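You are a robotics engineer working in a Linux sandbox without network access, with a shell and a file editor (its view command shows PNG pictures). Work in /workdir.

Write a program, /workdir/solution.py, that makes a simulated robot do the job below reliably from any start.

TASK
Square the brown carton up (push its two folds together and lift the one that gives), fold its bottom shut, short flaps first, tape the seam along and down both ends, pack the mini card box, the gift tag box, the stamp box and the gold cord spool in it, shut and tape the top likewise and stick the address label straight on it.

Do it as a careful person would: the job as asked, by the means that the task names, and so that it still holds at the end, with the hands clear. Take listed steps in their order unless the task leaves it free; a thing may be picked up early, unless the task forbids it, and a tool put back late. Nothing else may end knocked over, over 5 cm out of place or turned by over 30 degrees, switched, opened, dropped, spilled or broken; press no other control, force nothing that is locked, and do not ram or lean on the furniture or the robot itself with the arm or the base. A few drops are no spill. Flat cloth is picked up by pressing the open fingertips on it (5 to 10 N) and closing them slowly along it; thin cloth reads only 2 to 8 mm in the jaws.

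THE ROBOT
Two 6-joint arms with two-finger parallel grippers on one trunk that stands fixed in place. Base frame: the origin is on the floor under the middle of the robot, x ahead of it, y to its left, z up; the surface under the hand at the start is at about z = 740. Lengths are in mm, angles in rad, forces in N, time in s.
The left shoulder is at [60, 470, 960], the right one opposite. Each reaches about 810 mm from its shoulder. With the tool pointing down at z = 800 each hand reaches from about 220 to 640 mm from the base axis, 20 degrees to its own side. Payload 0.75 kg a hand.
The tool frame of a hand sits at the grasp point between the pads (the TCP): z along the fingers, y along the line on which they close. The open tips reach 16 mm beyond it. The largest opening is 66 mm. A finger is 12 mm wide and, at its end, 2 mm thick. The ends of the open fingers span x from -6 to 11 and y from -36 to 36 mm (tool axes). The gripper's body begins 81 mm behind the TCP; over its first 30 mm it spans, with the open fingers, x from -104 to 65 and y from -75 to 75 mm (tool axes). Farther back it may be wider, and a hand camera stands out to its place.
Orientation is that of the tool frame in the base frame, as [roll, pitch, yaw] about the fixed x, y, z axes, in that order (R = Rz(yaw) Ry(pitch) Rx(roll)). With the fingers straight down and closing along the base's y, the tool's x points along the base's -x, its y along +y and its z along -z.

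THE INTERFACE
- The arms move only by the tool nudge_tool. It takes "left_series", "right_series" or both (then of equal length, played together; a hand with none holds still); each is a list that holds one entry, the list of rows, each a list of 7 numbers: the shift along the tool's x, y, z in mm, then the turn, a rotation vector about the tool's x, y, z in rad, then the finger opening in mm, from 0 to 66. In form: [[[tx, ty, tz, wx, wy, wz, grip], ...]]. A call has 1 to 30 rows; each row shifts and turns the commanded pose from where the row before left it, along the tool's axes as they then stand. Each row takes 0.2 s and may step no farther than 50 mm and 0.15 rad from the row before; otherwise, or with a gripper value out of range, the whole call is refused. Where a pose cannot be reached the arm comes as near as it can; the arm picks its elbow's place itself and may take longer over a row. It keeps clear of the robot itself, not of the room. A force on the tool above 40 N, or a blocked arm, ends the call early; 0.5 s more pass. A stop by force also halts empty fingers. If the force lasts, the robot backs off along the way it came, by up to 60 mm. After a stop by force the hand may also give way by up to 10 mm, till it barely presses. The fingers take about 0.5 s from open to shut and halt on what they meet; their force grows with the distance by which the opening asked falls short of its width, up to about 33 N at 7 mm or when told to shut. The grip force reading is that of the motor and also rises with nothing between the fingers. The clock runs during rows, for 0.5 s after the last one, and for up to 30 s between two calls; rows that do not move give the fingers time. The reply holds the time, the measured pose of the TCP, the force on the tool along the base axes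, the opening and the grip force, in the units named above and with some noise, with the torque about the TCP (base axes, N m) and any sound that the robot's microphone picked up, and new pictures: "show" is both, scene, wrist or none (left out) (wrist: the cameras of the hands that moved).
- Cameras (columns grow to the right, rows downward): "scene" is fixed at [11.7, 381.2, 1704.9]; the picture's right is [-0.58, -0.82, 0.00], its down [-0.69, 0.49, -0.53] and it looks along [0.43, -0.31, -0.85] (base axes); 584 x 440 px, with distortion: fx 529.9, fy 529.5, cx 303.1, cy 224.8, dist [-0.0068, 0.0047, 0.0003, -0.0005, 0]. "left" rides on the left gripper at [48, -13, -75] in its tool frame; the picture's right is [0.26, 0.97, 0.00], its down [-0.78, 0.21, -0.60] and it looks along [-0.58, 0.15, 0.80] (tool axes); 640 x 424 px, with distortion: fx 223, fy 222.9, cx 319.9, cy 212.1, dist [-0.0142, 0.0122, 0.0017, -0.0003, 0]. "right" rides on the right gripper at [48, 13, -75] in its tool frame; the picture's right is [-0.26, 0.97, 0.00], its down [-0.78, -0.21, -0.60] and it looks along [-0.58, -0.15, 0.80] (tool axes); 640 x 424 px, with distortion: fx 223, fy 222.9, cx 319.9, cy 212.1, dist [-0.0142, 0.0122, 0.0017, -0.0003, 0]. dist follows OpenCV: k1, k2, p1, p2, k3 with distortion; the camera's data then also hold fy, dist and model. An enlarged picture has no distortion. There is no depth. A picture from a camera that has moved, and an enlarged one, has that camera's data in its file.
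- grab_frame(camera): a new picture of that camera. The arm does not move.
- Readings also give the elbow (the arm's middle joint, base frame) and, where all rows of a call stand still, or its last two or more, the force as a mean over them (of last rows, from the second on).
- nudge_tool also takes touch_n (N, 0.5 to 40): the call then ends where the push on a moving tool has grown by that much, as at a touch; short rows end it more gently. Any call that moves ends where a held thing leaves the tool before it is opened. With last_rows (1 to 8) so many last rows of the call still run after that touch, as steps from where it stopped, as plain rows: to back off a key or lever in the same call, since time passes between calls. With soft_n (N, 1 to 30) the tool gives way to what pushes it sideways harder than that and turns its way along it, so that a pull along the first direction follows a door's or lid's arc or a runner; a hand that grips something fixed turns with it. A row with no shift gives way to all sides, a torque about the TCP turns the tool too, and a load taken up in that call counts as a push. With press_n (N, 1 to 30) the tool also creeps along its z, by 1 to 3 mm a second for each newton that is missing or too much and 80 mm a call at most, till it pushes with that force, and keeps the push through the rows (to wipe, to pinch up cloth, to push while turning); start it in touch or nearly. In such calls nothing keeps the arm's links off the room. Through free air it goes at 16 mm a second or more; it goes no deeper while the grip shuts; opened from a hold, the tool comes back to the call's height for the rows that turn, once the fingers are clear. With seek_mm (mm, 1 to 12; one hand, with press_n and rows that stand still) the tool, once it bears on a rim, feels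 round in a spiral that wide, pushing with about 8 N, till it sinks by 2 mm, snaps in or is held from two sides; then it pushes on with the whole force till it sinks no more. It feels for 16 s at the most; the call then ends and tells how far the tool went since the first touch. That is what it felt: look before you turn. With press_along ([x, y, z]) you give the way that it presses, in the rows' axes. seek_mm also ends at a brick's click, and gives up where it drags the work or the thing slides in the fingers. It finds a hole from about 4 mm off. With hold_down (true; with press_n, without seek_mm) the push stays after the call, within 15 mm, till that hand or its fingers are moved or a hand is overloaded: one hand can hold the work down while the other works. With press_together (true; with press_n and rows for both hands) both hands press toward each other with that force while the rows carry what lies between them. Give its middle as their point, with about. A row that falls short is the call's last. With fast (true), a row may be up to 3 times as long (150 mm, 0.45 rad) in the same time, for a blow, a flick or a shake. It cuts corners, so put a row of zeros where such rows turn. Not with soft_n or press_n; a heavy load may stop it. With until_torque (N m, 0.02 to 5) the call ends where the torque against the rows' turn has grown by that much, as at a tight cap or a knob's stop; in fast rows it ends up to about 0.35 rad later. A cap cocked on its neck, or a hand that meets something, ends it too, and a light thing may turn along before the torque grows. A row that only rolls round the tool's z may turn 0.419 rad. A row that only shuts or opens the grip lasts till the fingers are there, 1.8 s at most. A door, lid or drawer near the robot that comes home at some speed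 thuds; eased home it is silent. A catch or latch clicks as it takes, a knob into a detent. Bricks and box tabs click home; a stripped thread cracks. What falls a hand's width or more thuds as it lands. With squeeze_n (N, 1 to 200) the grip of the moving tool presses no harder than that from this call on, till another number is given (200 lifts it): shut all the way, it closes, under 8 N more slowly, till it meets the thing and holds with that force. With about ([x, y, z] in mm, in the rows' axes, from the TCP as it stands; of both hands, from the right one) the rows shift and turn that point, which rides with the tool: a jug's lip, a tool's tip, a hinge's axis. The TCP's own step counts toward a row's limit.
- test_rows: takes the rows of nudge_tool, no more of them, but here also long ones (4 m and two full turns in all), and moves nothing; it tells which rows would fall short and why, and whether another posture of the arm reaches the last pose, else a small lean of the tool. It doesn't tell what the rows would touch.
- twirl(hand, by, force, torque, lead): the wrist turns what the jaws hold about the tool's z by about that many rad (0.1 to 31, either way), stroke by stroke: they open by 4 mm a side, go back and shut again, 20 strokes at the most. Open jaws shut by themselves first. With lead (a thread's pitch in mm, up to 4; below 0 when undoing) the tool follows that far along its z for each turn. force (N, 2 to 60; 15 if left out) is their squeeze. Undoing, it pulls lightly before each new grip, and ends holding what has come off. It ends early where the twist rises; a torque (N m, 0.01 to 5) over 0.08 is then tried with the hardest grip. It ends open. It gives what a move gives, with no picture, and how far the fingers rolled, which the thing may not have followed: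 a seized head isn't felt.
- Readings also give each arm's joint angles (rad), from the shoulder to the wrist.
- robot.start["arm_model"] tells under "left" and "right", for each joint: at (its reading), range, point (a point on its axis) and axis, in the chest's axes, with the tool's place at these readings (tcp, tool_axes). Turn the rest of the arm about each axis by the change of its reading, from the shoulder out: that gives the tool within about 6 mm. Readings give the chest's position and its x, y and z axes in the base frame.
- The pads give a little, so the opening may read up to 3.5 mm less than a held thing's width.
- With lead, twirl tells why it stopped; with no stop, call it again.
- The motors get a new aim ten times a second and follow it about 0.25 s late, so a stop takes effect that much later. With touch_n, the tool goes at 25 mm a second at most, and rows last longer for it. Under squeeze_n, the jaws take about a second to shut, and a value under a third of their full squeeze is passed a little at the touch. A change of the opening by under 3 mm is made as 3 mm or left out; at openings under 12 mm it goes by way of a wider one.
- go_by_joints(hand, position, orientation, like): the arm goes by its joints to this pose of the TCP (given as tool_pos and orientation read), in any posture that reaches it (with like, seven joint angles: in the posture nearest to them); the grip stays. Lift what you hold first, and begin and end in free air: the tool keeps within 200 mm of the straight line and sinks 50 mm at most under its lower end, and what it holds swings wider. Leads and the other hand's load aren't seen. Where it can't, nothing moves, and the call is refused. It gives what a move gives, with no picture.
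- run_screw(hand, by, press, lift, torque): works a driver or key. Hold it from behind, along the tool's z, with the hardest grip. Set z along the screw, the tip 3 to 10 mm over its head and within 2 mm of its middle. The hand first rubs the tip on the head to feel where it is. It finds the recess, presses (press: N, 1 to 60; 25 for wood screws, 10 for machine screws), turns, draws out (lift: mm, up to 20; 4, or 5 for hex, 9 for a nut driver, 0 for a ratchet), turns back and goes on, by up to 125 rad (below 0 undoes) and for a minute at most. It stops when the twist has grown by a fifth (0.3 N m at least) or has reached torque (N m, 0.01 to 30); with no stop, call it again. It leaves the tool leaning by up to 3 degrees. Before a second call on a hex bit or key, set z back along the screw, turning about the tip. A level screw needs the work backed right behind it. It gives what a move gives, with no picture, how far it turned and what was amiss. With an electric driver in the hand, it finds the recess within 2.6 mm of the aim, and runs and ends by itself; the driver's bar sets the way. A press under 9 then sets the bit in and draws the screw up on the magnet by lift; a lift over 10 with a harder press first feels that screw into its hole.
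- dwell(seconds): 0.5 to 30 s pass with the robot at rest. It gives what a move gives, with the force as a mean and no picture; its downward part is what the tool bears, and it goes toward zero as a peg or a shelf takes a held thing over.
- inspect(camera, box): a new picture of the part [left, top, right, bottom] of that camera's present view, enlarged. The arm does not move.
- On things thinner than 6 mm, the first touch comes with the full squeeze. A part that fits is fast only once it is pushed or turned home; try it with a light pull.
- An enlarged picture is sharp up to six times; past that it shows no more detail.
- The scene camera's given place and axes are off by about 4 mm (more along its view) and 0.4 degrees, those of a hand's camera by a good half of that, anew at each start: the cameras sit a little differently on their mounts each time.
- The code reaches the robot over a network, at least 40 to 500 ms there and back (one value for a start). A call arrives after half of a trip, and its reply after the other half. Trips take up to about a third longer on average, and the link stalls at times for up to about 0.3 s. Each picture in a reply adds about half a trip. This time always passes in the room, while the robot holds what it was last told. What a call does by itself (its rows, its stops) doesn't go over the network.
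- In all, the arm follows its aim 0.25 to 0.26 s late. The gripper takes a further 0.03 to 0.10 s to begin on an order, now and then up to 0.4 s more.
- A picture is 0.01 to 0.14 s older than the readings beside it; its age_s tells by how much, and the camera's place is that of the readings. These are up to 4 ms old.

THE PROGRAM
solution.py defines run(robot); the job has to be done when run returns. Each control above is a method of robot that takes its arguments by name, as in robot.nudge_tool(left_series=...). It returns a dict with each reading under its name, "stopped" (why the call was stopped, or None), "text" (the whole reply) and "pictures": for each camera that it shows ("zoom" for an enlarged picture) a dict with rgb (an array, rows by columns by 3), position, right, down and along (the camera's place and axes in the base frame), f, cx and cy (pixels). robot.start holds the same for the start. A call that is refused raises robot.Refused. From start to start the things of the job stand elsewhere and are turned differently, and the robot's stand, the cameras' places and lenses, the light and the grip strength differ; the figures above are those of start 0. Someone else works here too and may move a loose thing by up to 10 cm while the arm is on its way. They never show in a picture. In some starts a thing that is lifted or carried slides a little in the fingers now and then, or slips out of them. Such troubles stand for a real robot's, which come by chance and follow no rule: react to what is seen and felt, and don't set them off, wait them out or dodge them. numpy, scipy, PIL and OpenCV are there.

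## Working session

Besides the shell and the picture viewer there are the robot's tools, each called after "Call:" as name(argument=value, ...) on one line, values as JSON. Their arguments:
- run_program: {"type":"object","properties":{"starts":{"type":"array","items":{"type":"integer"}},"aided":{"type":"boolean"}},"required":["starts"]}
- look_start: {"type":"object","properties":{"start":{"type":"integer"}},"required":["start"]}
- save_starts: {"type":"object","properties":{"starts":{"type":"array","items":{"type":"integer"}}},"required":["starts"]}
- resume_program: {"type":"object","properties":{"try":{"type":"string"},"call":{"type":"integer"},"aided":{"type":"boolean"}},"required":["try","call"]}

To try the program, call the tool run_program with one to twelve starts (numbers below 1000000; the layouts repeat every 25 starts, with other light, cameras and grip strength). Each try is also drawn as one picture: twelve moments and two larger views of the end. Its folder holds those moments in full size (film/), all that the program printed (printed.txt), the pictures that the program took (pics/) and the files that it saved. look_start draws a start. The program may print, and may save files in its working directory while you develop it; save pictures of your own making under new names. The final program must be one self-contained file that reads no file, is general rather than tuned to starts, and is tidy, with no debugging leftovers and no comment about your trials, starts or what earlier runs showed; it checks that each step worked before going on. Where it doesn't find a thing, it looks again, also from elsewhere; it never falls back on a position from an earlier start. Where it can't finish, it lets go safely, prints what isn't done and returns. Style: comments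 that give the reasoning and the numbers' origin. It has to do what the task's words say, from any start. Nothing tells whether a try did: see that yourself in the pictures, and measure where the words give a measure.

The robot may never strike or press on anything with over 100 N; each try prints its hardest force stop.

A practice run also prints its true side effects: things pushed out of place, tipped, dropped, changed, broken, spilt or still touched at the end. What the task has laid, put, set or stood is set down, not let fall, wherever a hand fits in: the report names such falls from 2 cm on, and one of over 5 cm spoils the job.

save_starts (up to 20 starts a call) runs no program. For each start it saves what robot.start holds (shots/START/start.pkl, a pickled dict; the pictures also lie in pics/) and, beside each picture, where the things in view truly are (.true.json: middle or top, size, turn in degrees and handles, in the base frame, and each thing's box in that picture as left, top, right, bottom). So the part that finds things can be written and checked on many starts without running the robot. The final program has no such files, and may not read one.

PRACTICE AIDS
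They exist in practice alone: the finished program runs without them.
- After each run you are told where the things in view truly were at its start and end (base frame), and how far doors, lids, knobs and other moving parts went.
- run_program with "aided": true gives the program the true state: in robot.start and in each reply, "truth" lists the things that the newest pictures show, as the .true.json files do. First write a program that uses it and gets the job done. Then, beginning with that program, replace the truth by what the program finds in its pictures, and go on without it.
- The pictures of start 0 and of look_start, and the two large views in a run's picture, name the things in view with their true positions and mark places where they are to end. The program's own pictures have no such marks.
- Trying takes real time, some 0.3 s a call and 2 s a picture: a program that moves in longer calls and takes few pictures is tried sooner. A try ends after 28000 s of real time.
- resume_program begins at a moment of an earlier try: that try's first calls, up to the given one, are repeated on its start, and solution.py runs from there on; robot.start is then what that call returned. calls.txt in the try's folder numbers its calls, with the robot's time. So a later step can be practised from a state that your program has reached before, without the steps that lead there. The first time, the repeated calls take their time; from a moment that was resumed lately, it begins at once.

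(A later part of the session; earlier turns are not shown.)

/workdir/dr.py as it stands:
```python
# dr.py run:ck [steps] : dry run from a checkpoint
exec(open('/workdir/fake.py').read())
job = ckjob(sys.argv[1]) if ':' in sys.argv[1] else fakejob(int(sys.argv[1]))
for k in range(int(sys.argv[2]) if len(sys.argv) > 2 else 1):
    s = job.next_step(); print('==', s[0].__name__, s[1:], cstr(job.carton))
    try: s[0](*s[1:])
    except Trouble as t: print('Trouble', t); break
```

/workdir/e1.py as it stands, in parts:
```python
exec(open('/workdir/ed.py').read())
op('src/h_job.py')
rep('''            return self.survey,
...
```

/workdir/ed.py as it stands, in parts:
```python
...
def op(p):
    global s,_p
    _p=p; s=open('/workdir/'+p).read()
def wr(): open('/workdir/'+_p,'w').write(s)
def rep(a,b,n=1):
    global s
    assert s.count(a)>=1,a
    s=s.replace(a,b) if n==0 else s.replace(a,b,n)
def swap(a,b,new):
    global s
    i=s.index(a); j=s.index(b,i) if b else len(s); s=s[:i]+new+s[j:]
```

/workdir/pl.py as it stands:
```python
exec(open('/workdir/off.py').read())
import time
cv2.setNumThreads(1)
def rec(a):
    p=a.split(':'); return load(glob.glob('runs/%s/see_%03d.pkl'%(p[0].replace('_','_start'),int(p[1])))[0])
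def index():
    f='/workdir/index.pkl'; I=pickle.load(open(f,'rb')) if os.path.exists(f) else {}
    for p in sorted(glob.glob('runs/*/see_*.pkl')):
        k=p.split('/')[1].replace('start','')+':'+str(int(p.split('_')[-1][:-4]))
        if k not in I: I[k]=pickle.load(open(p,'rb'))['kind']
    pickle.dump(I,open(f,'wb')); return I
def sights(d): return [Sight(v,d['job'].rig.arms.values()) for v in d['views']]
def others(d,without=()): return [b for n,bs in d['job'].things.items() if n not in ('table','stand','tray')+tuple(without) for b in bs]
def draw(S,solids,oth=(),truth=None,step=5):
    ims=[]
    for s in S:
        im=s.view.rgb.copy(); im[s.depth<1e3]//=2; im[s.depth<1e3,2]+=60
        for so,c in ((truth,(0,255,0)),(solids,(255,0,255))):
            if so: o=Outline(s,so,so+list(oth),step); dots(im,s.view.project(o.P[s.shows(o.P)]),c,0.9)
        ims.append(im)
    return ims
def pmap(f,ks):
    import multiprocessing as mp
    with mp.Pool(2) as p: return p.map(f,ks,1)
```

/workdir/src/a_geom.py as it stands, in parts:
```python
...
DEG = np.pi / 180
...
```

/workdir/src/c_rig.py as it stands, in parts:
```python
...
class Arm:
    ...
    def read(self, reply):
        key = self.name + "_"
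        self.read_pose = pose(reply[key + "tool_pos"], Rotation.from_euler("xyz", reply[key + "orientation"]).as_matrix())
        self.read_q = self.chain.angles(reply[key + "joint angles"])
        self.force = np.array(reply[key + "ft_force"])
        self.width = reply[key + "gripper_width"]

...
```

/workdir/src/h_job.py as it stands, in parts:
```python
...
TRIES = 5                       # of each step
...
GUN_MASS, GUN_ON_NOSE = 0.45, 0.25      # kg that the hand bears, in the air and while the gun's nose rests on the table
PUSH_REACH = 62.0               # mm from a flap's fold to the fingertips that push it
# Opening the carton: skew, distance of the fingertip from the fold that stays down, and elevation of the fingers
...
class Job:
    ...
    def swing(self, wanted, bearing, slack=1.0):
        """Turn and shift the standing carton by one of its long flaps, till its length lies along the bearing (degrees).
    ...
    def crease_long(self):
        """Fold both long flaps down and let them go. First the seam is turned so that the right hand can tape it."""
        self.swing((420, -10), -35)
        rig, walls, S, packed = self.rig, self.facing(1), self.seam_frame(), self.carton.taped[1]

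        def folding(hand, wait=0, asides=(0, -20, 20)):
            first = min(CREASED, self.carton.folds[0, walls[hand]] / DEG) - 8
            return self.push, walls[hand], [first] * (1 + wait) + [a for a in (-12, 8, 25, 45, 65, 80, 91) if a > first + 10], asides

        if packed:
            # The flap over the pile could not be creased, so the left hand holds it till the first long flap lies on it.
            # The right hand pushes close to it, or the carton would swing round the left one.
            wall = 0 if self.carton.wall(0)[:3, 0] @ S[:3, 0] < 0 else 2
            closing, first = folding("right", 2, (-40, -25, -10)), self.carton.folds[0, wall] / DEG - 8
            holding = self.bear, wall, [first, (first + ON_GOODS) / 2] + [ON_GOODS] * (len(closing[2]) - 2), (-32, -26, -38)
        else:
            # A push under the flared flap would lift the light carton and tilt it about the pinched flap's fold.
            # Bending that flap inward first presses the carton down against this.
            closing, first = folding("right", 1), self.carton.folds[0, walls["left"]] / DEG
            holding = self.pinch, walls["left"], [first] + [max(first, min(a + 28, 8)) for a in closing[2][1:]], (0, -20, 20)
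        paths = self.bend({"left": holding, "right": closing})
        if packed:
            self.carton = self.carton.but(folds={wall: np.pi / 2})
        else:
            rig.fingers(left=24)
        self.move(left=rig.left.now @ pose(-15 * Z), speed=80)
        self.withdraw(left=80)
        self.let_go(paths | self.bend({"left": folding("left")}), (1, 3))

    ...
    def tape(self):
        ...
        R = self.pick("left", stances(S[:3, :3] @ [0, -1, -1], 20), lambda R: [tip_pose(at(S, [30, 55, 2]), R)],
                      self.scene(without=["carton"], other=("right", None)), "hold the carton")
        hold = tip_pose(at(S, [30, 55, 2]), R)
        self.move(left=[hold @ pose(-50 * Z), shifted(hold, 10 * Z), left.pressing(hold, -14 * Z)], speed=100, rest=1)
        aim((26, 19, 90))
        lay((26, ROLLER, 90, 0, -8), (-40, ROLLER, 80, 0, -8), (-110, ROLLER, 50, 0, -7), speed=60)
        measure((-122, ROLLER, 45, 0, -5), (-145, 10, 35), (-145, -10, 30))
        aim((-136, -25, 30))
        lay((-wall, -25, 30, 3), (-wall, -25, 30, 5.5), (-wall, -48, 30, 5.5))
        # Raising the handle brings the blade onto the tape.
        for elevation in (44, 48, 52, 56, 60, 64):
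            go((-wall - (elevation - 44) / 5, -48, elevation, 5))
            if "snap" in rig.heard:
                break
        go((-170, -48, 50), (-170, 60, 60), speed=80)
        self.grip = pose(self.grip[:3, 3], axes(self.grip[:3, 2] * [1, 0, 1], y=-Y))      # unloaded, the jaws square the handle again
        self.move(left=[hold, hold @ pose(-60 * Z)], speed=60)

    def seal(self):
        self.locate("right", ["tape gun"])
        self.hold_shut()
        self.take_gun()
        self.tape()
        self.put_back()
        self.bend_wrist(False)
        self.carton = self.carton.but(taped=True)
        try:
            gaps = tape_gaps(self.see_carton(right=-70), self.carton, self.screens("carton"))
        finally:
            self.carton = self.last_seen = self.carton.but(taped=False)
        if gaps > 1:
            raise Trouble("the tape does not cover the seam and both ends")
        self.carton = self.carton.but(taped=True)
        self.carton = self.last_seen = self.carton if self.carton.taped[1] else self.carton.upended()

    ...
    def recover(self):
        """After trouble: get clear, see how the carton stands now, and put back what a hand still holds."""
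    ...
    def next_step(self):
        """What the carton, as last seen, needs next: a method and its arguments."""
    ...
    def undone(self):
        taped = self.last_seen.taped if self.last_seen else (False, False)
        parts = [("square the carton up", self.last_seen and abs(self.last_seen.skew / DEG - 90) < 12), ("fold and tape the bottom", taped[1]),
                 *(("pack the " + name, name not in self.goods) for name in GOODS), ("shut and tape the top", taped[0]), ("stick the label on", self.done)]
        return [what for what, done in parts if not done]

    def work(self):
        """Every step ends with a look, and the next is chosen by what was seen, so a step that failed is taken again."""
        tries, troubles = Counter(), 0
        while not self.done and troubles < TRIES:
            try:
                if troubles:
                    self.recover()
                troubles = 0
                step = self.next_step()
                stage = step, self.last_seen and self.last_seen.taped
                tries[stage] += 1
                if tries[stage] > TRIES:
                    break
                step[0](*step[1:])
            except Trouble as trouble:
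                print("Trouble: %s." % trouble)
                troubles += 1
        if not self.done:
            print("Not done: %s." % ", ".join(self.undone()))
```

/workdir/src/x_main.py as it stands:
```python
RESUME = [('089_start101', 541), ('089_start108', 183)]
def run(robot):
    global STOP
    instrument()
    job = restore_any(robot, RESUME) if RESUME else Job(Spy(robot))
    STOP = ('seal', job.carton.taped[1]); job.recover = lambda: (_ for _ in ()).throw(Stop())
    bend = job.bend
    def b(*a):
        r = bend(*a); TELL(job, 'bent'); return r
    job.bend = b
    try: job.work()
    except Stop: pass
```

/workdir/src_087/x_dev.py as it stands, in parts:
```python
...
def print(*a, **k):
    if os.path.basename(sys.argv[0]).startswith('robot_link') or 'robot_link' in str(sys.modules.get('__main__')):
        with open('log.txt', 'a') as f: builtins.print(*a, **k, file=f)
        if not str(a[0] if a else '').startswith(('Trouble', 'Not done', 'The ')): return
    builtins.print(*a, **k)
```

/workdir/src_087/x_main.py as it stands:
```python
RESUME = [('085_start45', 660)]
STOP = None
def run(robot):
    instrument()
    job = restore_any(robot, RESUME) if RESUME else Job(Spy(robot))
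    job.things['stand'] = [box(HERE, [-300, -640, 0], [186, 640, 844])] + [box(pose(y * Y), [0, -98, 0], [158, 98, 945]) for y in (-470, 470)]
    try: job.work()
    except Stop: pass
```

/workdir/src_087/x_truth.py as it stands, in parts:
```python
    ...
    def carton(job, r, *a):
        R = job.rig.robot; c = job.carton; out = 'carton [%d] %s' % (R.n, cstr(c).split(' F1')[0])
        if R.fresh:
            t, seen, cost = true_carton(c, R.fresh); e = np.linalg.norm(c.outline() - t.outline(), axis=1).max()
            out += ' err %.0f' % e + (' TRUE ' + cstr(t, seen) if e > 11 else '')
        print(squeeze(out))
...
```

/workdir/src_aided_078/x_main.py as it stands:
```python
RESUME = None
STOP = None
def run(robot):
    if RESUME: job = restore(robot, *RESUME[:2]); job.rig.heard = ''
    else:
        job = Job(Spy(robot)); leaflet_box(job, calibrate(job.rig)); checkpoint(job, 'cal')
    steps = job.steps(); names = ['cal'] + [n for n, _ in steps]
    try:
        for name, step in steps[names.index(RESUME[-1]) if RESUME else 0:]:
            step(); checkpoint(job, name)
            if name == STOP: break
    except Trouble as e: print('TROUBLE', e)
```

Call:
resume_program(try="089_start108", call=183, aided=true)

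```text
start 108: the program ran to its end; ended at 501 s after 39 calls; force stops 0; side effects: none; picture: runs/093_start108/film.png
truly, at the start (base frame, mm): brown carton middle [434.0, 131.0, 742.0], turned -108.0 degrees; mini card box middle [516.0, 368.0, 761.0], turned -96.0 degrees; brown carton inside top [392.0, 145.0, 823.0], turned -108.0 degrees; gift tag box middle [426.0, 376.0, 758.0], turned -101.0 degrees; stamp box middle [346.0, 437.0, 759.0], turned -94.0 degrees; gold cord spool middle [333.0, 343.0, 761.0], turned 82.0 degrees; address label middle [335.0, -395.0, 815.0], turned -92.0 degrees; brown carton back wall middle [385.0, -21.0, 751.0], turned to 178.0 degrees (shut 90.0, open 0.0); brown carton back bottom flap middle [299.0, 7.0, 751.0], turned to 0.0 degrees (shut 90.0, open 0.0); brown carton back top flap middle [472.0, -49.0, 751.0], turned to 0.0 degrees (shut 90.0, open 0.0); brown carton front bottom flap middle [347.0, 159.0, 742.0], turned to 0.0 degrees (shut 90.0, open 0.0); red tape gun middle [424.0, -230.0, 769.0], turned -8.0 degrees; goods tray middle [427.0, 381.0, 745.0], turned -98.0 degrees; brown carton left wall middle [443.0, 160.0, 748.0], turned to 2.0 degrees (shut 90.0, open 0.0); brown carton left bottom flap middle [360.0, 186.0, 748.0], turned to 0.0 degrees (shut 90.0, open 0.0); brown carton front top flap middle [521.0, 103.0, 742.0], turned to 0.0 degrees (shut 90.0, open 0.0)
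truly, at the end (base frame, mm): brown carton middle [375.0, -80.0, 871.0], turned -35.0 degrees; mini card box middle [516.0, 368.0, 761.0], turned -96.0 degrees; brown carton inside top [422.0, -14.0, 916.0], turned -35.0 degrees; gift tag box middle [426.0, 376.0, 758.0], turned -101.0 degrees; stamp box middle [346.0, 437.0, 759.0], turned -94.0 degrees; address label middle [335.0, -395.0, 815.0], turned -92.0 degrees; brown carton front bottom flap middle [393.0, -54.0, 946.0], turned to 53.4 degrees (shut 90.0, open 0.0); brown carton back bottom flap middle [456.0, 23.0, 947.0], turned to 52.3 degrees (shut 90.0, open 0.0); brown carton left bottom flap middle [365.0, 24.0, 918.0], turned to 90.4 degrees (shut 90.0, open 0.0); brown carton right bottom flap middle [483.0, -55.0, 917.0], turned to 91.9 degrees (shut 90.0, open 0.0); brown carton left wall middle [333.0, 49.0, 871.0], turned to 87.6 degrees (shut 90.0, open 0.0); brown carton back wall middle [474.0, 50.0, 871.0], turned to 92.4 degrees (shut 90.0, open 0.0); brown carton right wall middle [516.0, -80.0, 871.0], turned to 87.6 degrees (shut 90.0, open 0.0); brown carton left top flap middle [333.0, 49.0, 784.0], turned to 0.0 degrees (shut 90.0, open 0.0); red tape gun middle [424.0, -230.0, 769.0], turned -8.0 degrees; brown carton front top flap middle [375.0, -80.0, 780.0], turned to 0.7 degrees (shut 90.0, open 0.0)
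truly, parts that move: brown carton back wall turns from 90 (shut) to 0 (open) degrees: 178 at the start, 88.6 to 178 on the way, 92.4 at the end; brown carton back bottom flap turns from 90 (shut) to 0 (open) degrees: 0 at the start, -22.5 to 90.4 on the way, 52.3 at the end; brown carton back top flap turns from 90 (shut) to 0 (open) degrees: 0 at the start, 0 to 0.7 on the way, 0.3 at the end; brown carton front bottom flap turns from 90 (shut) to 0 (open) degrees: 0 at the start, -25 to 90.4 on the way, 53.4 at the end; brown carton left wall turns from 90 (shut) to 0 (open) degrees: 2 at the start, 2 to 91.4 on the way, 87.6 at the end; brown carton left bottom flap turns from 90 (shut) to 0 (open) degrees: 0 at the start, 0 to 91 on the way, 90.4 at the end; brown carton front top flap turns from 90 (shut) to 0 (open) degrees: 0 at the start, -0.4 to 1 on the way, 0.7 at the end; brown carton right bottom flap turns from 90 (shut) to 0 (open) degrees: 92 at the start, 91.9 to 92 on the way, 91.9 at the end
```

```bash
cd /workdir && for d in 092_start101 093_start108; do grep -v 'pick look\|^   fit\|plan \[[13]\] ' runs/$d/log.txt | sed 's/F1\[[^]]*\]//; s/array//g; s/  */ /g; s/\.,/,/g' | cut -c1-170; done
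```

```text
== 541 crease_long 
 unmoved carton 0.80 [-0. 1. 0.] 0.12
carton [555] K[416 8 791] hd -35 up[0 0 57] skew 92 F0[90,-21,54,-24] err 2
 plan [2, np.int64(3)] 1.45 (right,(z[ 0.68 0.47 -0.56] y[ 0.53 -0.85 -0.07],0,-40)) (left,(z[-0.18 0.16 -0.97] y[-0.98 0.09 0.2 ],-32))
 unmoved carton 0.84 [ 0. -0. -0.] 0.26
bent [563] K[416 8 792] hd -36 up[0 0 57] skew 92 F0[90,-21,110,90] |l d[3 -7 29] w0 |r d[9 15 46] w0
 plan [np.int64(1)] 0.46 (left,(z[-0.24 -0.64 -0.73] y[-0.96 0.03 0.28],0,0))
 unmoved carton 0.79 [1. 0. 1.] 0.49
bent [572] K[416 8 792] hd -36 up[0 0 57] skew 92 F0[90,90,90,90] |l d[8 -12 41] w0 |r d[9 15 45] w0
carton [578] K[415 8 791] hd -35 up[0 0 57] skew 92 F0[90,52,88,54] err 3
== 578 seal 
== 183 crease_long 
 unmoved carton 0.83 [0. 0. 0.] 0.16
carton [197] K[423 -15 873] hd -35 up[0 0 57] skew 88 F0[92,-22,90,-25] err 6
 plan [np.int64(1), np.int64(3)] 0.93 (left,(0,-20,1)) (right,(z[ 0.33 0.55 -0.77] y[-0.88 -0.12 -0.46],0,0))
 unmoved carton 0.83 [ 0. 0. -0.] 0.18
bent [206] K[425 -15 871] hd -35 up[0 0 57] skew 88 F0[92,8,90,90] |l d[1 -3 9] w3 |r d[14 11 48] w0
 plan [np.int64(1)] 0.41 (left,(z[-0.14 -0.65 -0.75] y[ 0.21 0.72 -0.67],0,0))
 unmoved carton 0.79 [-2. -1. -1.] 0.52
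bent [216] K[424 -15 871] hd -35 up[0 0 57] skew 88 F0[92,90,91,90] |l d[8 -9 46] w0 |r d[13 12 48] w0
carton [222] K[422 -18 872] hd -36 up[0 0 57] skew 88 F0[90,53,89,54] err 6
== 222 seal 
```

```bash
cd /workdir; awk '/^== 628/{p=1} /^== 719/{p=0} p' runs/089_start108/log.txt | grep -v 'pick\|held gun' | sed 's/  */ /g; s/\. / /g; s/\.\]/]/g' | cut -c1-120 | tail -32; grep -h 'lay (-110\|lay (-125' runs/08[89]*/log.txt | sed 's/  */ /g; s/\. / /g; s/\.\]/]/g' | paste - - - - | cut -c1-200
```

```text
 #2 short 3 ball[ 56 13 -81] at[ 457 -344 872] strain 0.0[ 7 24 120 -97 -60 -15]
 roller [659] [149 14 31] axis [0 -57 -5] w22 err [-2 -4 -1 -2 -5 -1]
 roller [663] [143 3 -13] axis [1 -57 -1] w22 err [-3 -4 -1 -3 -5 -1]
 [call 667] heard: rip
 lay (125.30,-36) [105 -1 -28] [ 10 9 -11]
 lay (125.30,-36) [ 85 -1 -14] [ 11 8 -11]
 [call 669] heard: rip
 lay (125.30,-5) [81 0 16] [ 6 1 -12]
 roller [673] [108 10 16] axis [-1 -57 -3] w22 err [-2 -4 -1 -2 -4 -1]
 [call 677] heard: rip
 lay (96,11.80) [99 -2 11] [1 1 2]
 lay (88,11.80) [97 -1 11] [5 7 1]
 [call 679] heard: rip, rip
 lay (20,11.80) [28 -2 10] [4 9 1]
 roller [684] [18 -1 20] axis [0 -57 0] w22 err [-2 -3 -2 -2 -3 -2]
 lay (26,11.80) [28 1 10] [ 1 -0 10]
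 [call 691] heard: rip
 lay (-40,11.80) [-34 -2 10] [2 1 1]
 [call 692] heard: rip, rip
 lay (-110,11.80) [-109 -1 8] [ 6 -7 4]
 roller [696] [-143 0 -2] axis [-2 -57 -2] w22 err [1 -1 -2 0 -1 -3]
 lay (-125.30,-25) [-117 -1 -13] [-9 9 -9]
 [call 700] heard: rip
 lay (-125.30,-25) [-100 -1 11] [-3 -6 -2]
 [call 701] heard: rip, snap, rip
 lay (-125.30,-48) [-99 1 -7] [-1 -8 1]
Trouble: the tape did not run off in one piece.
 seek 0.59
carton [707] K[419 -6 793] hd -36 up[0 0 57] skew 92 F0[89,84,86,72] err 28 TRUE K[422 -4 792] hd -35 up[0 0 57] skew 92
 [call 708] heard: snap
 fit 327.03 0.64
carton [719] K[420 -7 792] hd -36 up[1 0 57] skew 92 F0[87,86,85,68] err 33 TRUE K[422 -4 792] hd -35 up[0 0 57] skew 92
 lay (-110,11.80) [-107 1 12] [ 6 -8 2]	 lay (-125.30,-25) [-119 -0 -13] [-11 10 -9]	 lay (-125.30,-25) [-104 0 11] [-5 -1 -2]	 lay (-125.30,-48) [-104 1 -5] [-8 1 1]
 lay (-110,11.80) [-108 0 10] [ 5 -8 3]	 lay (-125.30,-25) [-119 -0 -14] [-11 9 -10]	 lay (-125.30,-25) [-106 0 10] [-5 -3 -2]	 lay (-125.30,-48) [-105 2 -6] [-0 -9 0]
 lay (-110,11.80) [-110 -1 10] [ 5 -8 2]	 lay (-125.30,-25) [-119 -0 -15] [-11 11 -9]	 lay (-125.30,-25) [-105 0 8] [-10 4 -4]	 lay (-125.30,-48) [-105 1 -6] [-7 -1 1]
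 lay (-110,11.80) [-112 -2 6] [ 6 -11 0]	 lay (-125.30,-25) [-111 -0 -6] [-9 10 -9]	 lay (-125.30,-25) [-95 1 17] [-7 3 -5]	 lay (-125.30,-48) [-95 1 -1] [-6 2 1]
 lay (-110,11.80) [-116 -2 5] [ 3 -7 -1]	 lay (-125.30,-25) [-117 -0 -13] [-10 9 -7]	 lay (-125.30,-25) [-101 -1 7] [-11 8 -6]	 lay (-125.30,-48) [-98 0 -8] [-6 -1 0]
 lay (-110,11.80) [-109 -1 8] [ 6 -7 4]	 lay (-125.30,-25) [-117 -1 -13] [-9 9 -9]	 lay (-125.30,-25) [-100 -1 11] [-3 -6 -2]	 lay (-125.30,-48) [-99 1 -7] [-1 -8 1]
 lay (-110,11.80) [-111 -1 8] [ 4 -8 2]	 lay (-125.30,-25) [-118 -2 -16] [ -9 8 -11]	 lay (-125.30,-25) [-102 -0 9] [-5 -2 -3]	 lay (-125.30,-48) [-102 0 -6] [-1 -8 1]
```

```bash
cd /workdir && cat q5.py; sed -n '/^def tape_gaps/,$p' src/g_see.py; grep -h '== .* \(roll\|take_label\)' runs/08[5-9]*/log.txt /dev/null; grep -l '== .* \(roll\|take_label\)' runs/08[5-9]*/log.txt
```

```text
exec(open('/workdir/pl.py').read())
ims=[]
for a in sys.argv[1:]:
    d=rec(a); j=d['job']; t=true_carton(j.carton,d['truth'])[0] if d['truth'] else j.carton
    if t.T[2,2]<-.7: t=t.upended()
    j.carton=t; S=j.seam_frame()
    for sg in (1,-1):
        W=S@pose([sg*114,0,0],axes(sg*X,y=Z))
        v=max(d['views'],key=lambda v:unit(v.eye-W[:3,3])@W[:3,2]); print(a,sg,v.name,unit(v.eye-W[:3,3])@W[:3,2])
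        ims.append(rect(v,W,(-60,60),(-100,20),0.4))
save('a',ims,4,1)
def tape_gaps(sights, carton, others):
    """At how many of 21 places, along the seam of end 0 and down both walls, the tape is seen to be missing.

    In light and in shade, log(red / blue) is higher by 0.6 or more on the tape than on the board beside it.
    """
    top, end = WALL_HALF[1] + BOARD + 1, LONG / 2 + BOARD + 1
    places = np.array([(x, 0, top) for x in np.linspace(-104, 104, 15)] + [(x, 0, top - down) for x in (-end, end) for down in (10, 18, 26)])
    P = at(carton.T, (places[:, None] + np.outer([-13, 13, -42, 42], Y)).reshape(-1, 3))
    seen, taped = np.zeros((2, len(places)), bool)
    for sight in sights:
        toward = at(inv(carton.T), sight.view.eye) - places
        facing = np.where(places[:, 2] == top, toward[:, 2], toward[:, 0] * np.sign(places[:, 0])) > 0.25 * np.linalg.norm(toward, axis=1)
        shown = facing & (sight.shows(P) & unhidden(P, sight.view.eye, others)).reshape(-1, 4).all(1)
        yellow = (sight.tones(P) @ [1, 0, -1]).reshape(-1, 4)
        seen |= shown
        NOTE("  tape", sight.view.name, *np.where(shown, np.round(10 * (yellow[:, :2].min(1) - yellow[:, 2:].mean(1))).astype(int).astype(str), "-"))
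        taped |= shown & (yellow[:, :2].min(1) - yellow[:, 2:].mean(1) > 0.33)
    NOTE("tape", "".join("-.T"[int(a) + int(b)] for a, b in zip(seen, taped)))
    return (seen & ~taped).sum()
== 660 take_label 
== 678 take_label 
== 698 take_label 
== 743 take_label 
== 768 take_label 
== 793 take_label 
== 660 take_label 
== 297 roll 
== 624 take_label 
== 346 roll 
== 314 roll 
== 345 roll 
== 811 take_label 
runs/085_start45/log.txt
runs/087_start45/log.txt
runs/088_start110/log.txt
runs/089_start101/log.txt
runs/089_start104/log.txt
runs/089_start108/log.txt
```

```bash
cd /workdir && sed -i 's/for sg in (1,-1):/for sg in (1,-1) if a.endswith("+") else (-1,):/; s/d=rec(a)/d=rec(a.strip("+"))/; s/; print(a,sg.*//; s/save(.a.,ims,4,1)/save("a",ims,5,0.8)/' q5.py && python3 q5.py 088_110:297 088_110:624 089_101:346 089_104:314 089_108:345 089_108:811 089_101:359+ 089_108:358+
```

```text
(no output)
```

View /workdir/v/a.png

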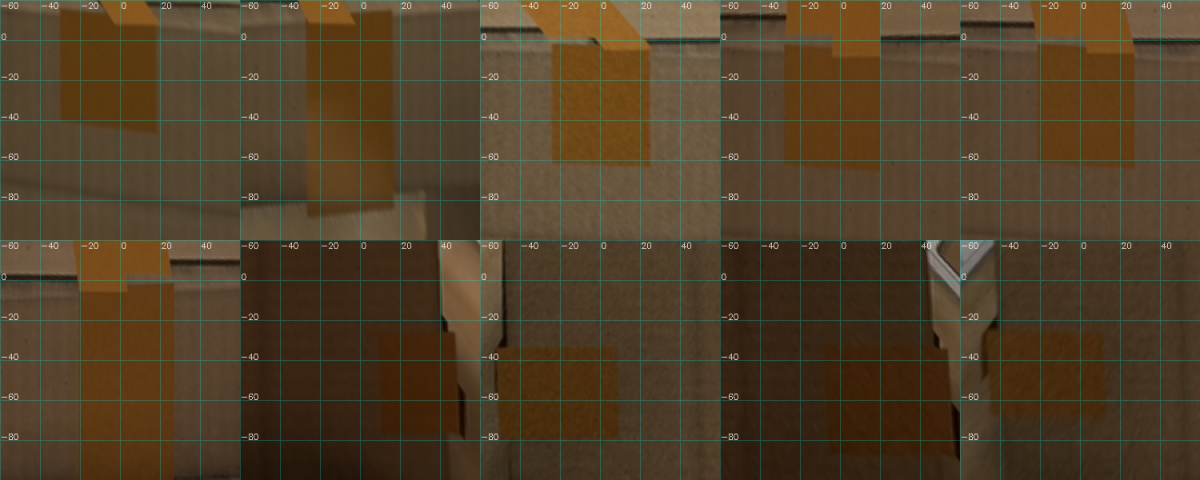

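```bash
cd /workdir && python3 - <<'E'
exec(open('/workdir/ed.py').read())
op('src/h_job.py')
rep('(-wall, -48, 30, 5.5)','(-wall, -43, 30, 5.5)'); rep('/ 5, -48, elevation','/ 5, -43, elevation'); rep('(-170, -48, 50)','(-170, -43, 50)')
rep('''    def seal(self):
''','''    def seal(self):
        if self.carton.folds[0, [1, 3]].max() < 70 * DEG:
            self.swing(*TAPING_PLACE, slack=2.5)
''')
rep('''self.swing((420, -10), -35)''','''self.swing(*TAPING_PLACE)''')
rep('''PUSH_REACH = 62.0 ''','''TAPING_PLACE = (420, -10), -35  # the carton's middle and bearing (degrees) at which the right arm can take the gun all round it
PUSH_REACH = 62.0 ''')
swap('''        tries, troubles = Counter(), 0''',None,'''        tries, troubles = Counter(), 0
        while not self.done and troubles < TRIES:
            try:
                if troubles:
                    self.recover()
                troubles = 0
                step = self.next_step()
                stage = step, self.last_seen and self.last_seen.taped
                tries[stage] += 1
                if tries[stage] > TRIES:
                    break
                step[0](*step[1:])
            except Trouble as trouble:
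                print("Trouble: %s." % trouble)
                troubles += 1
        if not self.done:
            print("Not done: %s." % ", ".join(self.undone()))
''')
wr()
E
cp src/main_std.txt src/x_main.py; sh b.sh
```

```text
(no output)
```

Call:
run_program(starts=[102,103,104,106,120,124], aided=true)

```text
start 102: the program ran to its end; ended at 1448 s after 696 calls; force stops 0; side effects: none; picture: runs/094_start102/film.png
truly, at the start (base frame, mm): brown carton middle [469.0, -43.0, 742.0], turned -76.0 degrees; mini card box middle [532.0, 256.0, 761.0], turned -88.0 degrees; brown carton inside top [426.0, -54.0, 823.0], turned -76.0 degrees; gift tag box middle [442.0, 252.0, 758.0], turned -93.0 degrees; stamp box middle [354.0, 300.0, 759.0], turned -86.0 degrees; gold cord spool middle [354.0, 205.0, 761.0], turned 90.0 degrees; address label middle [381.0, -545.0, 815.0], turned -81.0 degrees; brown carton left bottom flap middle [377.0, -36.0, 748.0], turned to 0.0 degrees (shut 90.0, open 0.0); brown carton front bottom flap middle [381.0, -66.0, 742.0], turned to 0.0 degrees (shut 90.0, open 0.0); goods tray middle [442.0, 257.0, 745.0], turned -90.0 degrees; brown carton back bottom flap middle [420.0, -221.0, 751.0], turned to 0.0 degrees (shut 90.0, open 0.0); brown carton left wall middle [462.0, -14.0, 748.0], turned to 2.0 degrees (shut 90.0, open 0.0); brown carton back wall middle [509.0, -198.0, 751.0], turned to 178.0 degrees (shut 90.0, open 0.0); brown carton left top flap middle [546.0, 7.0, 748.0], turned to 0.0 degrees (shut 90.0, open 0.0); red tape gun middle [451.0, -383.0, 769.0], turned 4.0 degrees; brown carton front top flap middle [558.0, -21.0, 742.0], turned to 0.0 degrees (shut 90.0,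 open 0.0)
truly, at the end (base frame, mm): brown carton middle [475.0, 28.0, 792.0], turned -36.0 degrees; address label middle [411.0, -71.0, 845.0], turned -126.0 degrees; brown carton left top flap middle [373.0, 3.0, 839.0], turned to 90.0 degrees (shut 90.0, open 0.0); brown carton back top flap middle [408.0, -75.0, 843.0], turned to 90.2 degrees (shut 90.0, open 0.0); brown carton front top flap middle [451.0, -5.0, 843.0], turned to 90.2 degrees (shut 90.0, open 0.0); brown carton left wall middle [339.0, 25.0, 792.0], turned to 87.7 degrees (shut 90.0, open 0.0); brown carton right top flap middle [487.0, -83.0, 837.0], turned to 92.7 degrees (shut 90.0, open 0.0); brown carton back wall middle [385.0, -108.0, 792.0], turned to 92.3 degrees (shut 90.0, open 0.0); brown carton right wall middle [521.0, -105.0, 792.0], turned to 87.7 degrees (shut 90.0, open 0.0); goods tray middle [442.0, 257.0, 745.0], turned -90.0 degrees; red tape gun middle [471.0, -386.0, 769.0], turned 4.0 degrees; label feeder middle [407.0, -541.0, 777.0], turned -81.0 degrees
truly, parts that move: brown carton left bottom flap turns from 90 (shut) to 0 (open) degrees: 0 at the start, 0 to 151.8 on the way, 89.7 at the end; brown carton front bottom flap turns from 90 (shut) to 0 (open) degrees: 0 at the start, -47.9 to 90.3 on the way, 90 at the end; brown carton back bottom flap turns from 90 (shut) to 0 (open) degrees: 0 at the start, -41.4 to 90.4 on the way, 90 at the end; brown carton left wall turns from 90 (shut) to 0 (open) degrees: 2 at the start, 2 to 135 on the way, 87.7 at the end; brown carton back wall turns from 90 (shut) to 0 (open) degrees: 178 at the start, 45 to 178 on the way, 92.3 at the end; brown carton left top flap turns from 90 (shut) to 0 (open) degrees: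 0 at the start, 0 to 109.5 on the way, 90 at the end; brown carton front top flap turns from 90 (shut) to 0 (open) degrees: 0 at the start, -40.9 to 90.4 on the way, 90.2 at the end; brown carton back top flap turns from 90 (shut) to 0 (open) degrees: 0 at the start, -48.6 to 90.4 on the way, 90.2 at the end
The carton is packed, taped and labelled; the label is 0 degrees off the seam.

start 103: the program ran to its end; ended at 256 s after 131 calls; force stops 0; side effects: none; picture: runs/094_start103/film.png
truly, at the start (base frame, mm): brown carton middle [493.0, 77.0, 742.0], turned -98.0 degrees; mini card box middle [605.0, 332.0, 761.0], turned -96.0 degrees; brown carton inside top [449.0, 83.0, 823.0], turned -98.0 degrees; gift tag box middle [515.0, 339.0, 758.0], turned -101.0 degrees; stamp box middle [434.0, 399.0, 759.0], turned -94.0 degrees; gold cord spool middle [421.0, 305.0, 761.0], turned 82.0 degrees; address label middle [456.0, -461.0, 815.0], turned -95.0 degrees; brown carton back bottom flap middle [381.0, -68.0, 751.0], turned to 0.0 degrees (shut 90.0, open 0.0); brown carton right bottom flap middle [381.0, -99.0, 745.0], turned to -0.0 degrees (shut 90.0, open 0.0); brown carton front bottom flap middle [403.0, 90.0, 742.0], turned to 0.0 degrees (shut 90.0, open 0.0); brown carton back wall middle [471.0, -81.0, 751.0], turned to 178.0 degrees (shut 90.0, open 0.0); brown carton left bottom flap middle [411.0, 119.0, 748.0], turned to 0.0 degrees (shut 90.0, open 0.0); brown carton right wall middle [467.0, -111.0, 745.0], turned to 2.0 degrees (shut 90.0, open 0.0); brown carton left wall middle [498.0, 107.0, 748.0], turned to 2.0 degrees (shut 90.0, open 0.0); brown carton back top flap middle [562.0, -94.0, 751.0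], turned to 0.0 degrees (shut 90.0, open 0.0); goods tray middle [516.0, 344.0, 745.0], turned -98.0 degrees
truly, at the end (base frame, mm): brown carton middle [493.0, 77.0, 742.0], turned -98.0 degrees; mini card box middle [605.0, 332.0, 761.0], turned -96.0 degrees; brown carton inside top [449.0, 83.0, 823.0], turned -98.0 degrees; gift tag box middle [515.0, 339.0, 758.0], turned -101.0 degrees; stamp box middle [434.0, 399.0, 759.0], turned -94.0 degrees; gold cord spool middle [421.0, 305.0, 761.0], turned 82.0 degrees; address label middle [456.0, -461.0, 815.0], turned -95.0 degrees; brown carton left bottom flap middle [411.0, 119.0, 748.0], turned to 0.0 degrees (shut 90.0, open 0.0); brown carton right bottom flap middle [381.0, -99.0, 745.0], turned to -0.0 degrees (shut 90.0, open 0.0); brown carton back bottom flap middle [381.0, -68.0, 751.0], turned to 0.0 degrees (shut 90.0, open 0.0); brown carton front bottom flap middle [403.0, 90.0, 742.0], turned to 0.0 degrees (shut 90.0, open 0.0); brown carton right wall middle [467.0, -111.0, 745.0], turned to 2.0 degrees (shut 90.0, open 0.0); brown carton back wall middle [471.0, -81.0, 751.0], turned to 178.0 degrees (shut 90.0, open 0.0); brown carton left wall middle [498.0, 107.0, 748.0], turned to 2.0 degrees (shut 90.0, open 0.0); red tape gun middle [516.0, -287.0, 769.0], turned 11.0 degrees; brown carton right top flap middle [554.0, -123.0, 745.0], turned to -0.0 degrees (shut 90.0, open 0.0)
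truly, parts that move: brown carton back bottom flap turns from 90 (shut) to 0 (open) degrees: 0 at the start, 0 to 0 on the way, 0 at the end; brown carton right bottom flap turns from 90 (shut) to 0 (open) degrees: -0 at the start, -0 to -0 on the way, -0 at the end; brown carton front bottom flap turns from 90 (shut) to 0 (open) degrees: 0 at the start, 0 to 0 on the way, 0 at the end; brown carton back wall turns from 90 (shut) to 0 (open) degrees: 178 at the start, 178 to 178 on the way, 178 at the end; brown carton left bottom flap turns from 90 (shut) to 0 (open) degrees: 0 at the start, 0 to 0 on the way, 0 at the end; brown carton right wall turns from 90 (shut) to 0 (open) degrees: 2 at the start, 2 to 2 on the way, 2 at the end; brown carton left wall turns from 90 (shut) to 0 (open) degrees: 2 at the start, 2 to 2 on the way, 2 at the end; brown carton back top flap turns from 90 (shut) to 0 (open) degrees: 0 at the start, 0 to 0 on the way, 0 at the end
Trouble: the carton has moved.
Trouble: the carton has moved.
Trouble: the carton has moved.
Trouble: the carton has moved.
Trouble: the carton has moved.
Not done: square the carton up, fold and tape the bottom, pack the mini card box, pack the gift tag box, pack the stamp box, pack the gold cord spool, shut and tape the top, stick the label on.

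start 104: the program ran to its end; ended at 1349 s after 691 calls; force stops 0; side effects: none; picture: runs/094_start104/film.png
truly, at the start (base frame, mm): brown carton middle [364.0, 157.0, 742.0], turned -82.0 degrees; mini card box middle [487.0, 445.0, 761.0], turned -79.0 degrees; brown carton inside top [320.0, 151.0, 823.0], turned -82.0 degrees; gift tag box middle [398.0, 426.0, 758.0], turned -84.0 degrees; stamp box middle [304.0, 460.0, 759.0], turned -77.0 degrees; gold cord spool middle [319.0, 366.0, 761.0], turned 99.0 degrees; address label middle [357.0, -382.0, 815.0], turned -90.0 degrees; brown carton back bottom flap middle [295.0, -14.0, 751.0], turned to 0.0 degrees (shut 90.0, open 0.0); brown carton front bottom flap middle [273.0, 145.0, 742.0], turned to 0.0 degrees (shut 90.0, open 0.0); brown carton back wall middle [386.0, -1.0, 751.0], turned to 178.0 degrees (shut 90.0, open 0.0); brown carton left bottom flap middle [273.0, 175.0, 748.0], turned to 0.0 degrees (shut 90.0, open 0.0); brown carton left wall middle [360.0, 187.0, 748.0], turned to 2.0 degrees (shut 90.0, open 0.0); goods tray middle [398.0, 431.0, 745.0], turned -81.0 degrees; brown carton back top flap middle [476.0, 11.0, 751.0], turned to 0.0 degrees (shut 90.0, open 0.0); brown carton front top flap middle [454.0, 169.0, 742.0], turned to 0.0 degrees (shut 90.0, open 0.0); brown carton left top flap middle [446.0, 199.0, 748.0], turned to 0.0 degrees (shut 90.0, open 0.0)
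truly, at the end (base frame, mm): brown carton middle [454.0, 107.0, 792.0], turned -38.0 degrees; address label middle [382.0, 11.0, 845.0], turned 52.0 degrees; brown carton left top flap middle [350.0, 86.0, 839.0], turned to 89.9 degrees (shut 90.0, open 0.0); brown carton back top flap middle [382.0, 7.0, 843.0], turned to 90.2 degrees (shut 90.0, open 0.0); brown carton front top flap middle [428.0, 75.0, 843.0], turned to 90.2 degrees (shut 90.0, open 0.0); brown carton left wall middle [318.0, 110.0, 792.0], turned to 87.7 degrees (shut 90.0, open 0.0); brown carton right top flap middle [460.0, -4.0, 837.0], turned to 93.3 degrees (shut 90.0, open 0.0); brown carton back wall middle [357.0, -25.0, 792.0], turned to 92.3 degrees (shut 90.0, open 0.0); red tape gun middle [420.0, -182.0, 769.0], turned 2.0 degrees; brown carton right wall middle [493.0, -28.0, 792.0], turned to 87.7 degrees (shut 90.0, open 0.0); label feeder middle [383.0, -382.0, 777.0], turned -90.0 degrees; goods tray middle [398.0, 431.0, 745.0], turned -81.0 degrees
truly, parts that move: brown carton back bottom flap turns from 90 (shut) to 0 (open) degrees: 0 at the start, -43.1 to 90.4 on the way, 90 at the end; brown carton front bottom flap turns from 90 (shut) to 0 (open) degrees: 0 at the start, -49.1 to 90.4 on the way, 90 at the end; brown carton back wall turns from 90 (shut) to 0 (open) degrees: 178 at the start, 45 to 178 on the way, 92.3 at the end; brown carton left bottom flap turns from 90 (shut) to 0 (open) degrees: 0 at the start, 0 to 151.7 on the way, 89.7 at the end; brown carton left wall turns from 90 (shut) to 0 (open) degrees: 2 at the start, 2 to 135 on the way, 87.7 at the end; brown carton back top flap turns from 90 (shut) to 0 (open) degrees: 0 at the start,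 -48.7 to 90.4 on the way, 90.2 at the end; brown carton front top flap turns from 90 (shut) to 0 (open) degrees: 0 at the start, -47.8 to 90.4 on the way, 90.2 at the end; brown carton left top flap turns from 90 (shut) to 0 (open) degrees: 0 at the start, 0 to 109.6 on the way, 89.9 at the end
The carton is packed, taped and labelled; the label is 0 degrees off the seam.

start 106: the program ran to its end; ended at 983 s after 267 calls; force stops 0; side effects: swap tray was pushed out of place; swap left is still touched; picture: runs/094_start106/film.png
truly, at the start (base frame, mm): brown carton middle [470.0, 208.0, 742.0], turned -80.0 degrees; mini card box middle [593.0, 449.0, 761.0], turned -93.0 degrees; brown carton inside top [426.0, 200.0, 823.0], turned -80.0 degrees; gift tag box middle [503.0, 452.0, 758.0], turned -98.0 degrees; stamp box middle [420.0, 508.0, 759.0], turned -91.0 degrees; gold cord spool middle [411.0, 413.0, 761.0], turned 85.0 degrees; address label middle [459.0, -347.0, 815.0], turned -88.0 degrees; brown carton back bottom flap middle [408.0, 34.0, 751.0], turned to 0.0 degrees (shut 90.0, open 0.0); brown carton left bottom flap middle [378.0, 222.0, 748.0], turned to 0.0 degrees (shut 90.0, open 0.0); brown carton front bottom flap middle [380.0, 192.0, 742.0], turned to 0.0 degrees (shut 90.0, open 0.0); brown carton left wall middle [464.0, 238.0, 748.0], turned to 2.0 degrees (shut 90.0, open 0.0); brown carton back wall middle [498.0, 51.0, 751.0], turned to 178.0 degrees (shut 90.0, open 0.0); goods tray middle [504.0, 457.0, 745.0], turned -95.0 degrees; brown carton left top flap middle [550.0, 253.0, 748.0], turned to 0.0 degrees (shut 90.0, open 0.0); brown carton front top flap middle [559.0, 224.0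, 742.0], turned to 0.0 degrees (shut 90.0, open 0.0); brown carton back top flap middle [588.0, 67.0, 751.0], turned to 0.0 degrees (shut 90.0, open 0.0)
truly, at the end (base frame, mm): brown carton middle [278.0, 296.0, 873.0], turned 17.0 degrees; mini card box middle [588.0, 495.0, 761.0], turned -100.0 degrees; gift tag box middle [499.0, 510.0, 758.0], turned -105.0 degrees; stamp box middle [423.0, 575.0, 759.0], turned -98.0 degrees; gold cord spool middle [421.0, 491.0, 761.0], turned 77.0 degrees; address label middle [459.0, -347.0, 815.0], turned -88.0 degrees; brown carton right bottom flap middle [348.0, 408.0, 992.0], turned to 0.6 degrees (shut 90.0, open 0.0); brown carton right wall middle [379.0, 408.0, 910.0], turned to 73.8 degrees (shut 90.0, open 0.0); brown carton right top flap middle [409.0, 408.0, 829.0], turned to 0.0 degrees (shut 90.0, open 0.0); brown carton back bottom flap middle [246.0, 461.0, 958.0], turned to -0.9 degrees (shut 90.0, open 0.0); brown carton front bottom flap middle [246.0, 296.0, 958.0], turned to -1.0 degrees (shut 90.0, open 0.0); brown carton back wall middle [278.0, 460.0, 873.0], turned to 106.2 degrees (shut 90.0, open 0.0); brown carton back top flap middle [310.0, 460.0, 787.0], turned to 0.2 degrees (shut 90.0, open 0.0); brown carton front top flap middle [310.0, 297.0, 787.0], turned to 1.0 degrees (shut 90.0, open 0.0); goods tray middle [500.0, 515.0, 745.0], turned -102.0 degrees; brown carton left bottom flap middle [147.0, 348.0, 917.0], turned to 1.0 degrees (shut 90.0, open 0.0)
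truly, parts that move: brown carton back bottom flap turns from 90 (shut) to 0 (open) degrees: 0 at the start, -1.1 to 0.5 on the way, -0.9 at the end; brown carton left bottom flap turns from 90 (shut) to 0 (open) degrees: 0 at the start, 0 to 2.4 on the way, 1 at the end; brown carton front bottom flap turns from 90 (shut) to 0 (open) degrees: 0 at the start, -1.3 to 4.4 on the way, -1 at the end; brown carton left wall turns from 90 (shut) to 0 (open) degrees: 2 at the start, 2 to 129.7 on the way, 73.8 at the end; brown carton back wall turns from 90 (shut) to 0 (open) degrees: 178 at the start, 50.3 to 178 on the way, 106.2 at the end; brown carton left top flap turns from 90 (shut) to 0 (open) degrees: 0 at the start, 0 to 0 on the way, 0 at the end; brown carton front top flap turns from 90 (shut) to 0 (open) degrees: 0 at the start, 0 to 1.2 on the way, 1 at the end; brown carton back top flap turns from 90 (shut) to 0 (open) degrees: 0 at the start, 0 to 0.2 on the way, 0.2 at the end
Trouble: the cameras do not find the carton.
Trouble: the cameras do not find the carton.
Trouble: the cameras do not find the carton.
Trouble: the cameras do not find the carton.
Trouble: the cameras do not find the carton.
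Not done: square the carton up, fold and tape the bottom, pack the mini card box, pack the gift tag box, pack the stamp box, pack the gold cord spool, shut and tape the top, stick the label on.

start 120: the program ran to its end; ended at 1468 s after 702 calls; force stops 0; side effects: none; picture: runs/094_start120/film.png
truly, at the start (base frame, mm): brown carton middle [432.0, 30.0, 742.0], turned -90.0 degrees; mini card box middle [505.0, 285.0, 761.0], turned -86.0 degrees; brown carton inside top [387.0, 30.0, 823.0], turned -90.0 degrees; gift tag box middle [416.0, 277.0, 758.0], turned -91.0 degrees; stamp box middle [326.0, 322.0, 759.0], turned -84.0 degrees; gold cord spool middle [329.0, 227.0, 761.0], turned 92.0 degrees; address label middle [346.0, -517.0, 815.0], turned -98.0 degrees; brown carton back bottom flap middle [340.0, -129.0, 751.0], turned to 0.0 degrees (shut 90.0, open 0.0); goods tray middle [415.0, 282.0, 745.0], turned -88.0 degrees; brown carton back wall middle [431.0, -130.0, 751.0], turned to 178.0 degrees (shut 90.0, open 0.0); brown carton front bottom flap middle [341.0, 30.0, 742.0], turned to 0.0 degrees (shut 90.0, open 0.0); brown carton left bottom flap middle [345.0, 60.0, 748.0], turned to 0.0 degrees (shut 90.0, open 0.0); brown carton left wall middle [432.0, 60.0, 748.0], turned to 2.0 degrees (shut 90.0, open 0.0); brown carton back top flap middle [522.0, -131.0, 751.0], turned to 0.0 degrees (shut 90.0, open 0.0); brown carton front top flap middle [523.0, 29.0, 742.0], turned to 0.0 degrees (shut 90.0, open 0.0); brown carton left top flap middle [520.0, 59.0, 748.0], turned to 0.0 degrees (shut 90.0, open 0.0)
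truly, at the end (base frame, mm): brown carton middle [471.0, 55.0, 792.0], turned -36.0 degrees; address label middle [404.0, -42.0, 845.0], turned 55.0 degrees; brown carton left top flap middle [369.0, 30.0, 839.0], turned to 89.9 degrees (shut 90.0, open 0.0); brown carton back top flap middle [404.0, -49.0, 843.0], turned to 90.2 degrees (shut 90.0, open 0.0); brown carton front top flap middle [447.0, 22.0, 843.0], turned to 90.2 degrees (shut 90.0, open 0.0); brown carton right top flap middle [482.0, -57.0, 837.0], turned to 93.7 degrees (shut 90.0, open 0.0); brown carton back wall middle [380.0, -81.0, 792.0], turned to 92.4 degrees (shut 90.0, open 0.0); brown carton left wall middle [335.0, 52.0, 792.0], turned to 87.6 degrees (shut 90.0, open 0.0); red tape gun middle [430.0, -313.0, 769.0], turned -14.0 degrees; brown carton right wall middle [516.0, -79.0, 792.0], turned to 87.6 degrees (shut 90.0, open 0.0); goods tray middle [415.0, 282.0, 745.0], turned -88.0 degrees; label feeder middle [372.0, -520.0, 777.0], turned -98.0 degrees
truly, parts that move: brown carton back bottom flap turns from 90 (shut) to 0 (open) degrees: 0 at the start, -43.8 to 90.4 on the way, 90 at the end; brown carton back wall turns from 90 (shut) to 0 (open) degrees: 178 at the start, 45 to 178 on the way, 92.4 at the end; brown carton front bottom flap turns from 90 (shut) to 0 (open) degrees: 0 at the start, -48.9 to 90.3 on the way, 90 at the end; brown carton left bottom flap turns from 90 (shut) to 0 (open) degrees: 0 at the start, 0 to 151.5 on the way, 89.7 at the end; brown carton left wall turns from 90 (shut) to 0 (open) degrees: 2 at the start, 2 to 135 on the way, 87.6 at the end; brown carton back top flap turns from 90 (shut) to 0 (open) degrees: 0 at the start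, -48.2 to 90.4 on the way, 90.2 at the end; brown carton front top flap turns from 90 (shut) to 0 (open) degrees: 0 at the start, -41.7 to 90.4 on the way, 90.2 at the end; brown carton left top flap turns from 90 (shut) to 0 (open) degrees: 0 at the start, 0 to 109.7 on the way, 89.9 at the end
The carton is packed, taped and labelled; the label is 1 degrees off the seam.

start 124: the program ran to its end; ended at 1318 s after 706 calls; force stops 0; side effects: none; picture: runs/094_start124/film.png
truly, at the start (base frame, mm): brown carton middle [464.0, 185.0, 742.0], turned -104.0 degrees; mini card box middle [605.0, 472.0, 761.0], turned -76.0 degrees; brown carton inside top [421.0, 196.0, 823.0], turned -104.0 degrees; gift tag box middle [518.0, 448.0, 758.0], turned -81.0 degrees; stamp box middle [422.0, 476.0, 759.0], turned -74.0 degrees; gold cord spool middle [442.0, 383.0, 761.0], turned 102.0 degrees; address label middle [426.0, -382.0, 815.0], turned -79.0 degrees; brown carton back bottom flap middle [336.0, 52.0, 751.0], turned to 0.0 degrees (shut 90.0, open 0.0); brown carton right bottom flap middle [333.0, 22.0, 745.0], turned to -0.0 degrees (shut 90.0, open 0.0); brown carton back wall middle [425.0, 30.0, 751.0], turned to 178.0 degrees (shut 90.0, open 0.0); brown carton right wall middle [417.0, 0.0, 745.0], turned to 2.0 degrees (shut 90.0, open 0.0); brown carton front bottom flap middle [375.0, 207.0, 742.0], turned to 0.0 degrees (shut 90.0, open 0.0); brown carton left bottom flap middle [387.0, 235.0, 748.0], turned to 0.0 degrees (shut 90.0, open 0.0); brown carton back top flap middle [513.0, 7.0, 751.0], turned to 0.0 degrees (shut 90.0, open 0.0); brown carton right top flap middle [502.0, -21.0, 745.0], turned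 to -0.0 degrees (shut 90.0, open 0.0); goods tray middle [517.0, 453.0, 745.0], turned -78.0 degrees
truly, at the end (base frame, mm): brown carton middle [456.0, 60.0, 792.0], turned -35.0 degrees; address label middle [390.0, -41.0, 845.0], turned -126.0 degrees; brown carton left top flap middle [354.0, 34.0, 839.0], turned to 89.9 degrees (shut 90.0, open 0.0); brown carton back top flap middle [390.0, -44.0, 843.0], turned to 90.2 degrees (shut 90.0, open 0.0); brown carton front top flap middle [433.0, 27.0, 843.0], turned to 90.2 degrees (shut 90.0, open 0.0); brown carton right top flap middle [469.0, -51.0, 839.0], turned to 90.0 degrees (shut 90.0, open 0.0); brown carton back wall middle [367.0, -77.0, 792.0], turned to 92.3 degrees (shut 90.0, open 0.0); brown carton left wall middle [320.0, 56.0, 792.0], turned to 87.7 degrees (shut 90.0, open 0.0); brown carton right wall middle [503.0, -73.0, 792.0], turned to 87.7 degrees (shut 90.0, open 0.0); label feeder middle [452.0, -376.0, 777.0], turned -79.0 degrees; red tape gun middle [507.0, -192.0, 769.0], turned -15.0 degrees
truly, parts that move: brown carton back bottom flap turns from 90 (shut) to 0 (open) degrees: 0 at the start, -42.3 to 90.3 on the way, 90 at the end; brown carton right bottom flap turns from 90 (shut) to 0 (open) degrees: -0 at the start, -0.1 to 153.5 on the way, 89.7 at the end; brown carton back wall turns from 90 (shut) to 0 (open) degrees: 178 at the start, 45 to 178 on the way, 92.3 at the end; brown carton right wall turns from 90 (shut) to 0 (open) degrees: 2 at the start, 2 to 135 on the way, 87.7 at the end; brown carton front bottom flap turns from 90 (shut) to 0 (open) degrees: 0 at the start, -48.7 to 90.3 on the way, 90 at the end; brown carton left bottom flap turns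 from 90 (shut) to 0 (open) degrees: 0 at the start, 0 to 151.8 on the way, 89.7 at the end; brown carton back top flap turns from 90 (shut) to 0 (open) degrees: 0 at the start, -47.6 to 90.3 on the way, 90.2 at the end; brown carton right top flap turns from 90 (shut) to 0 (open) degrees: -0 at the start, -0 to 150.8 on the way, 90 at the end
The carton is packed, taped and labelled; the label is 1 degrees off the seam.
```

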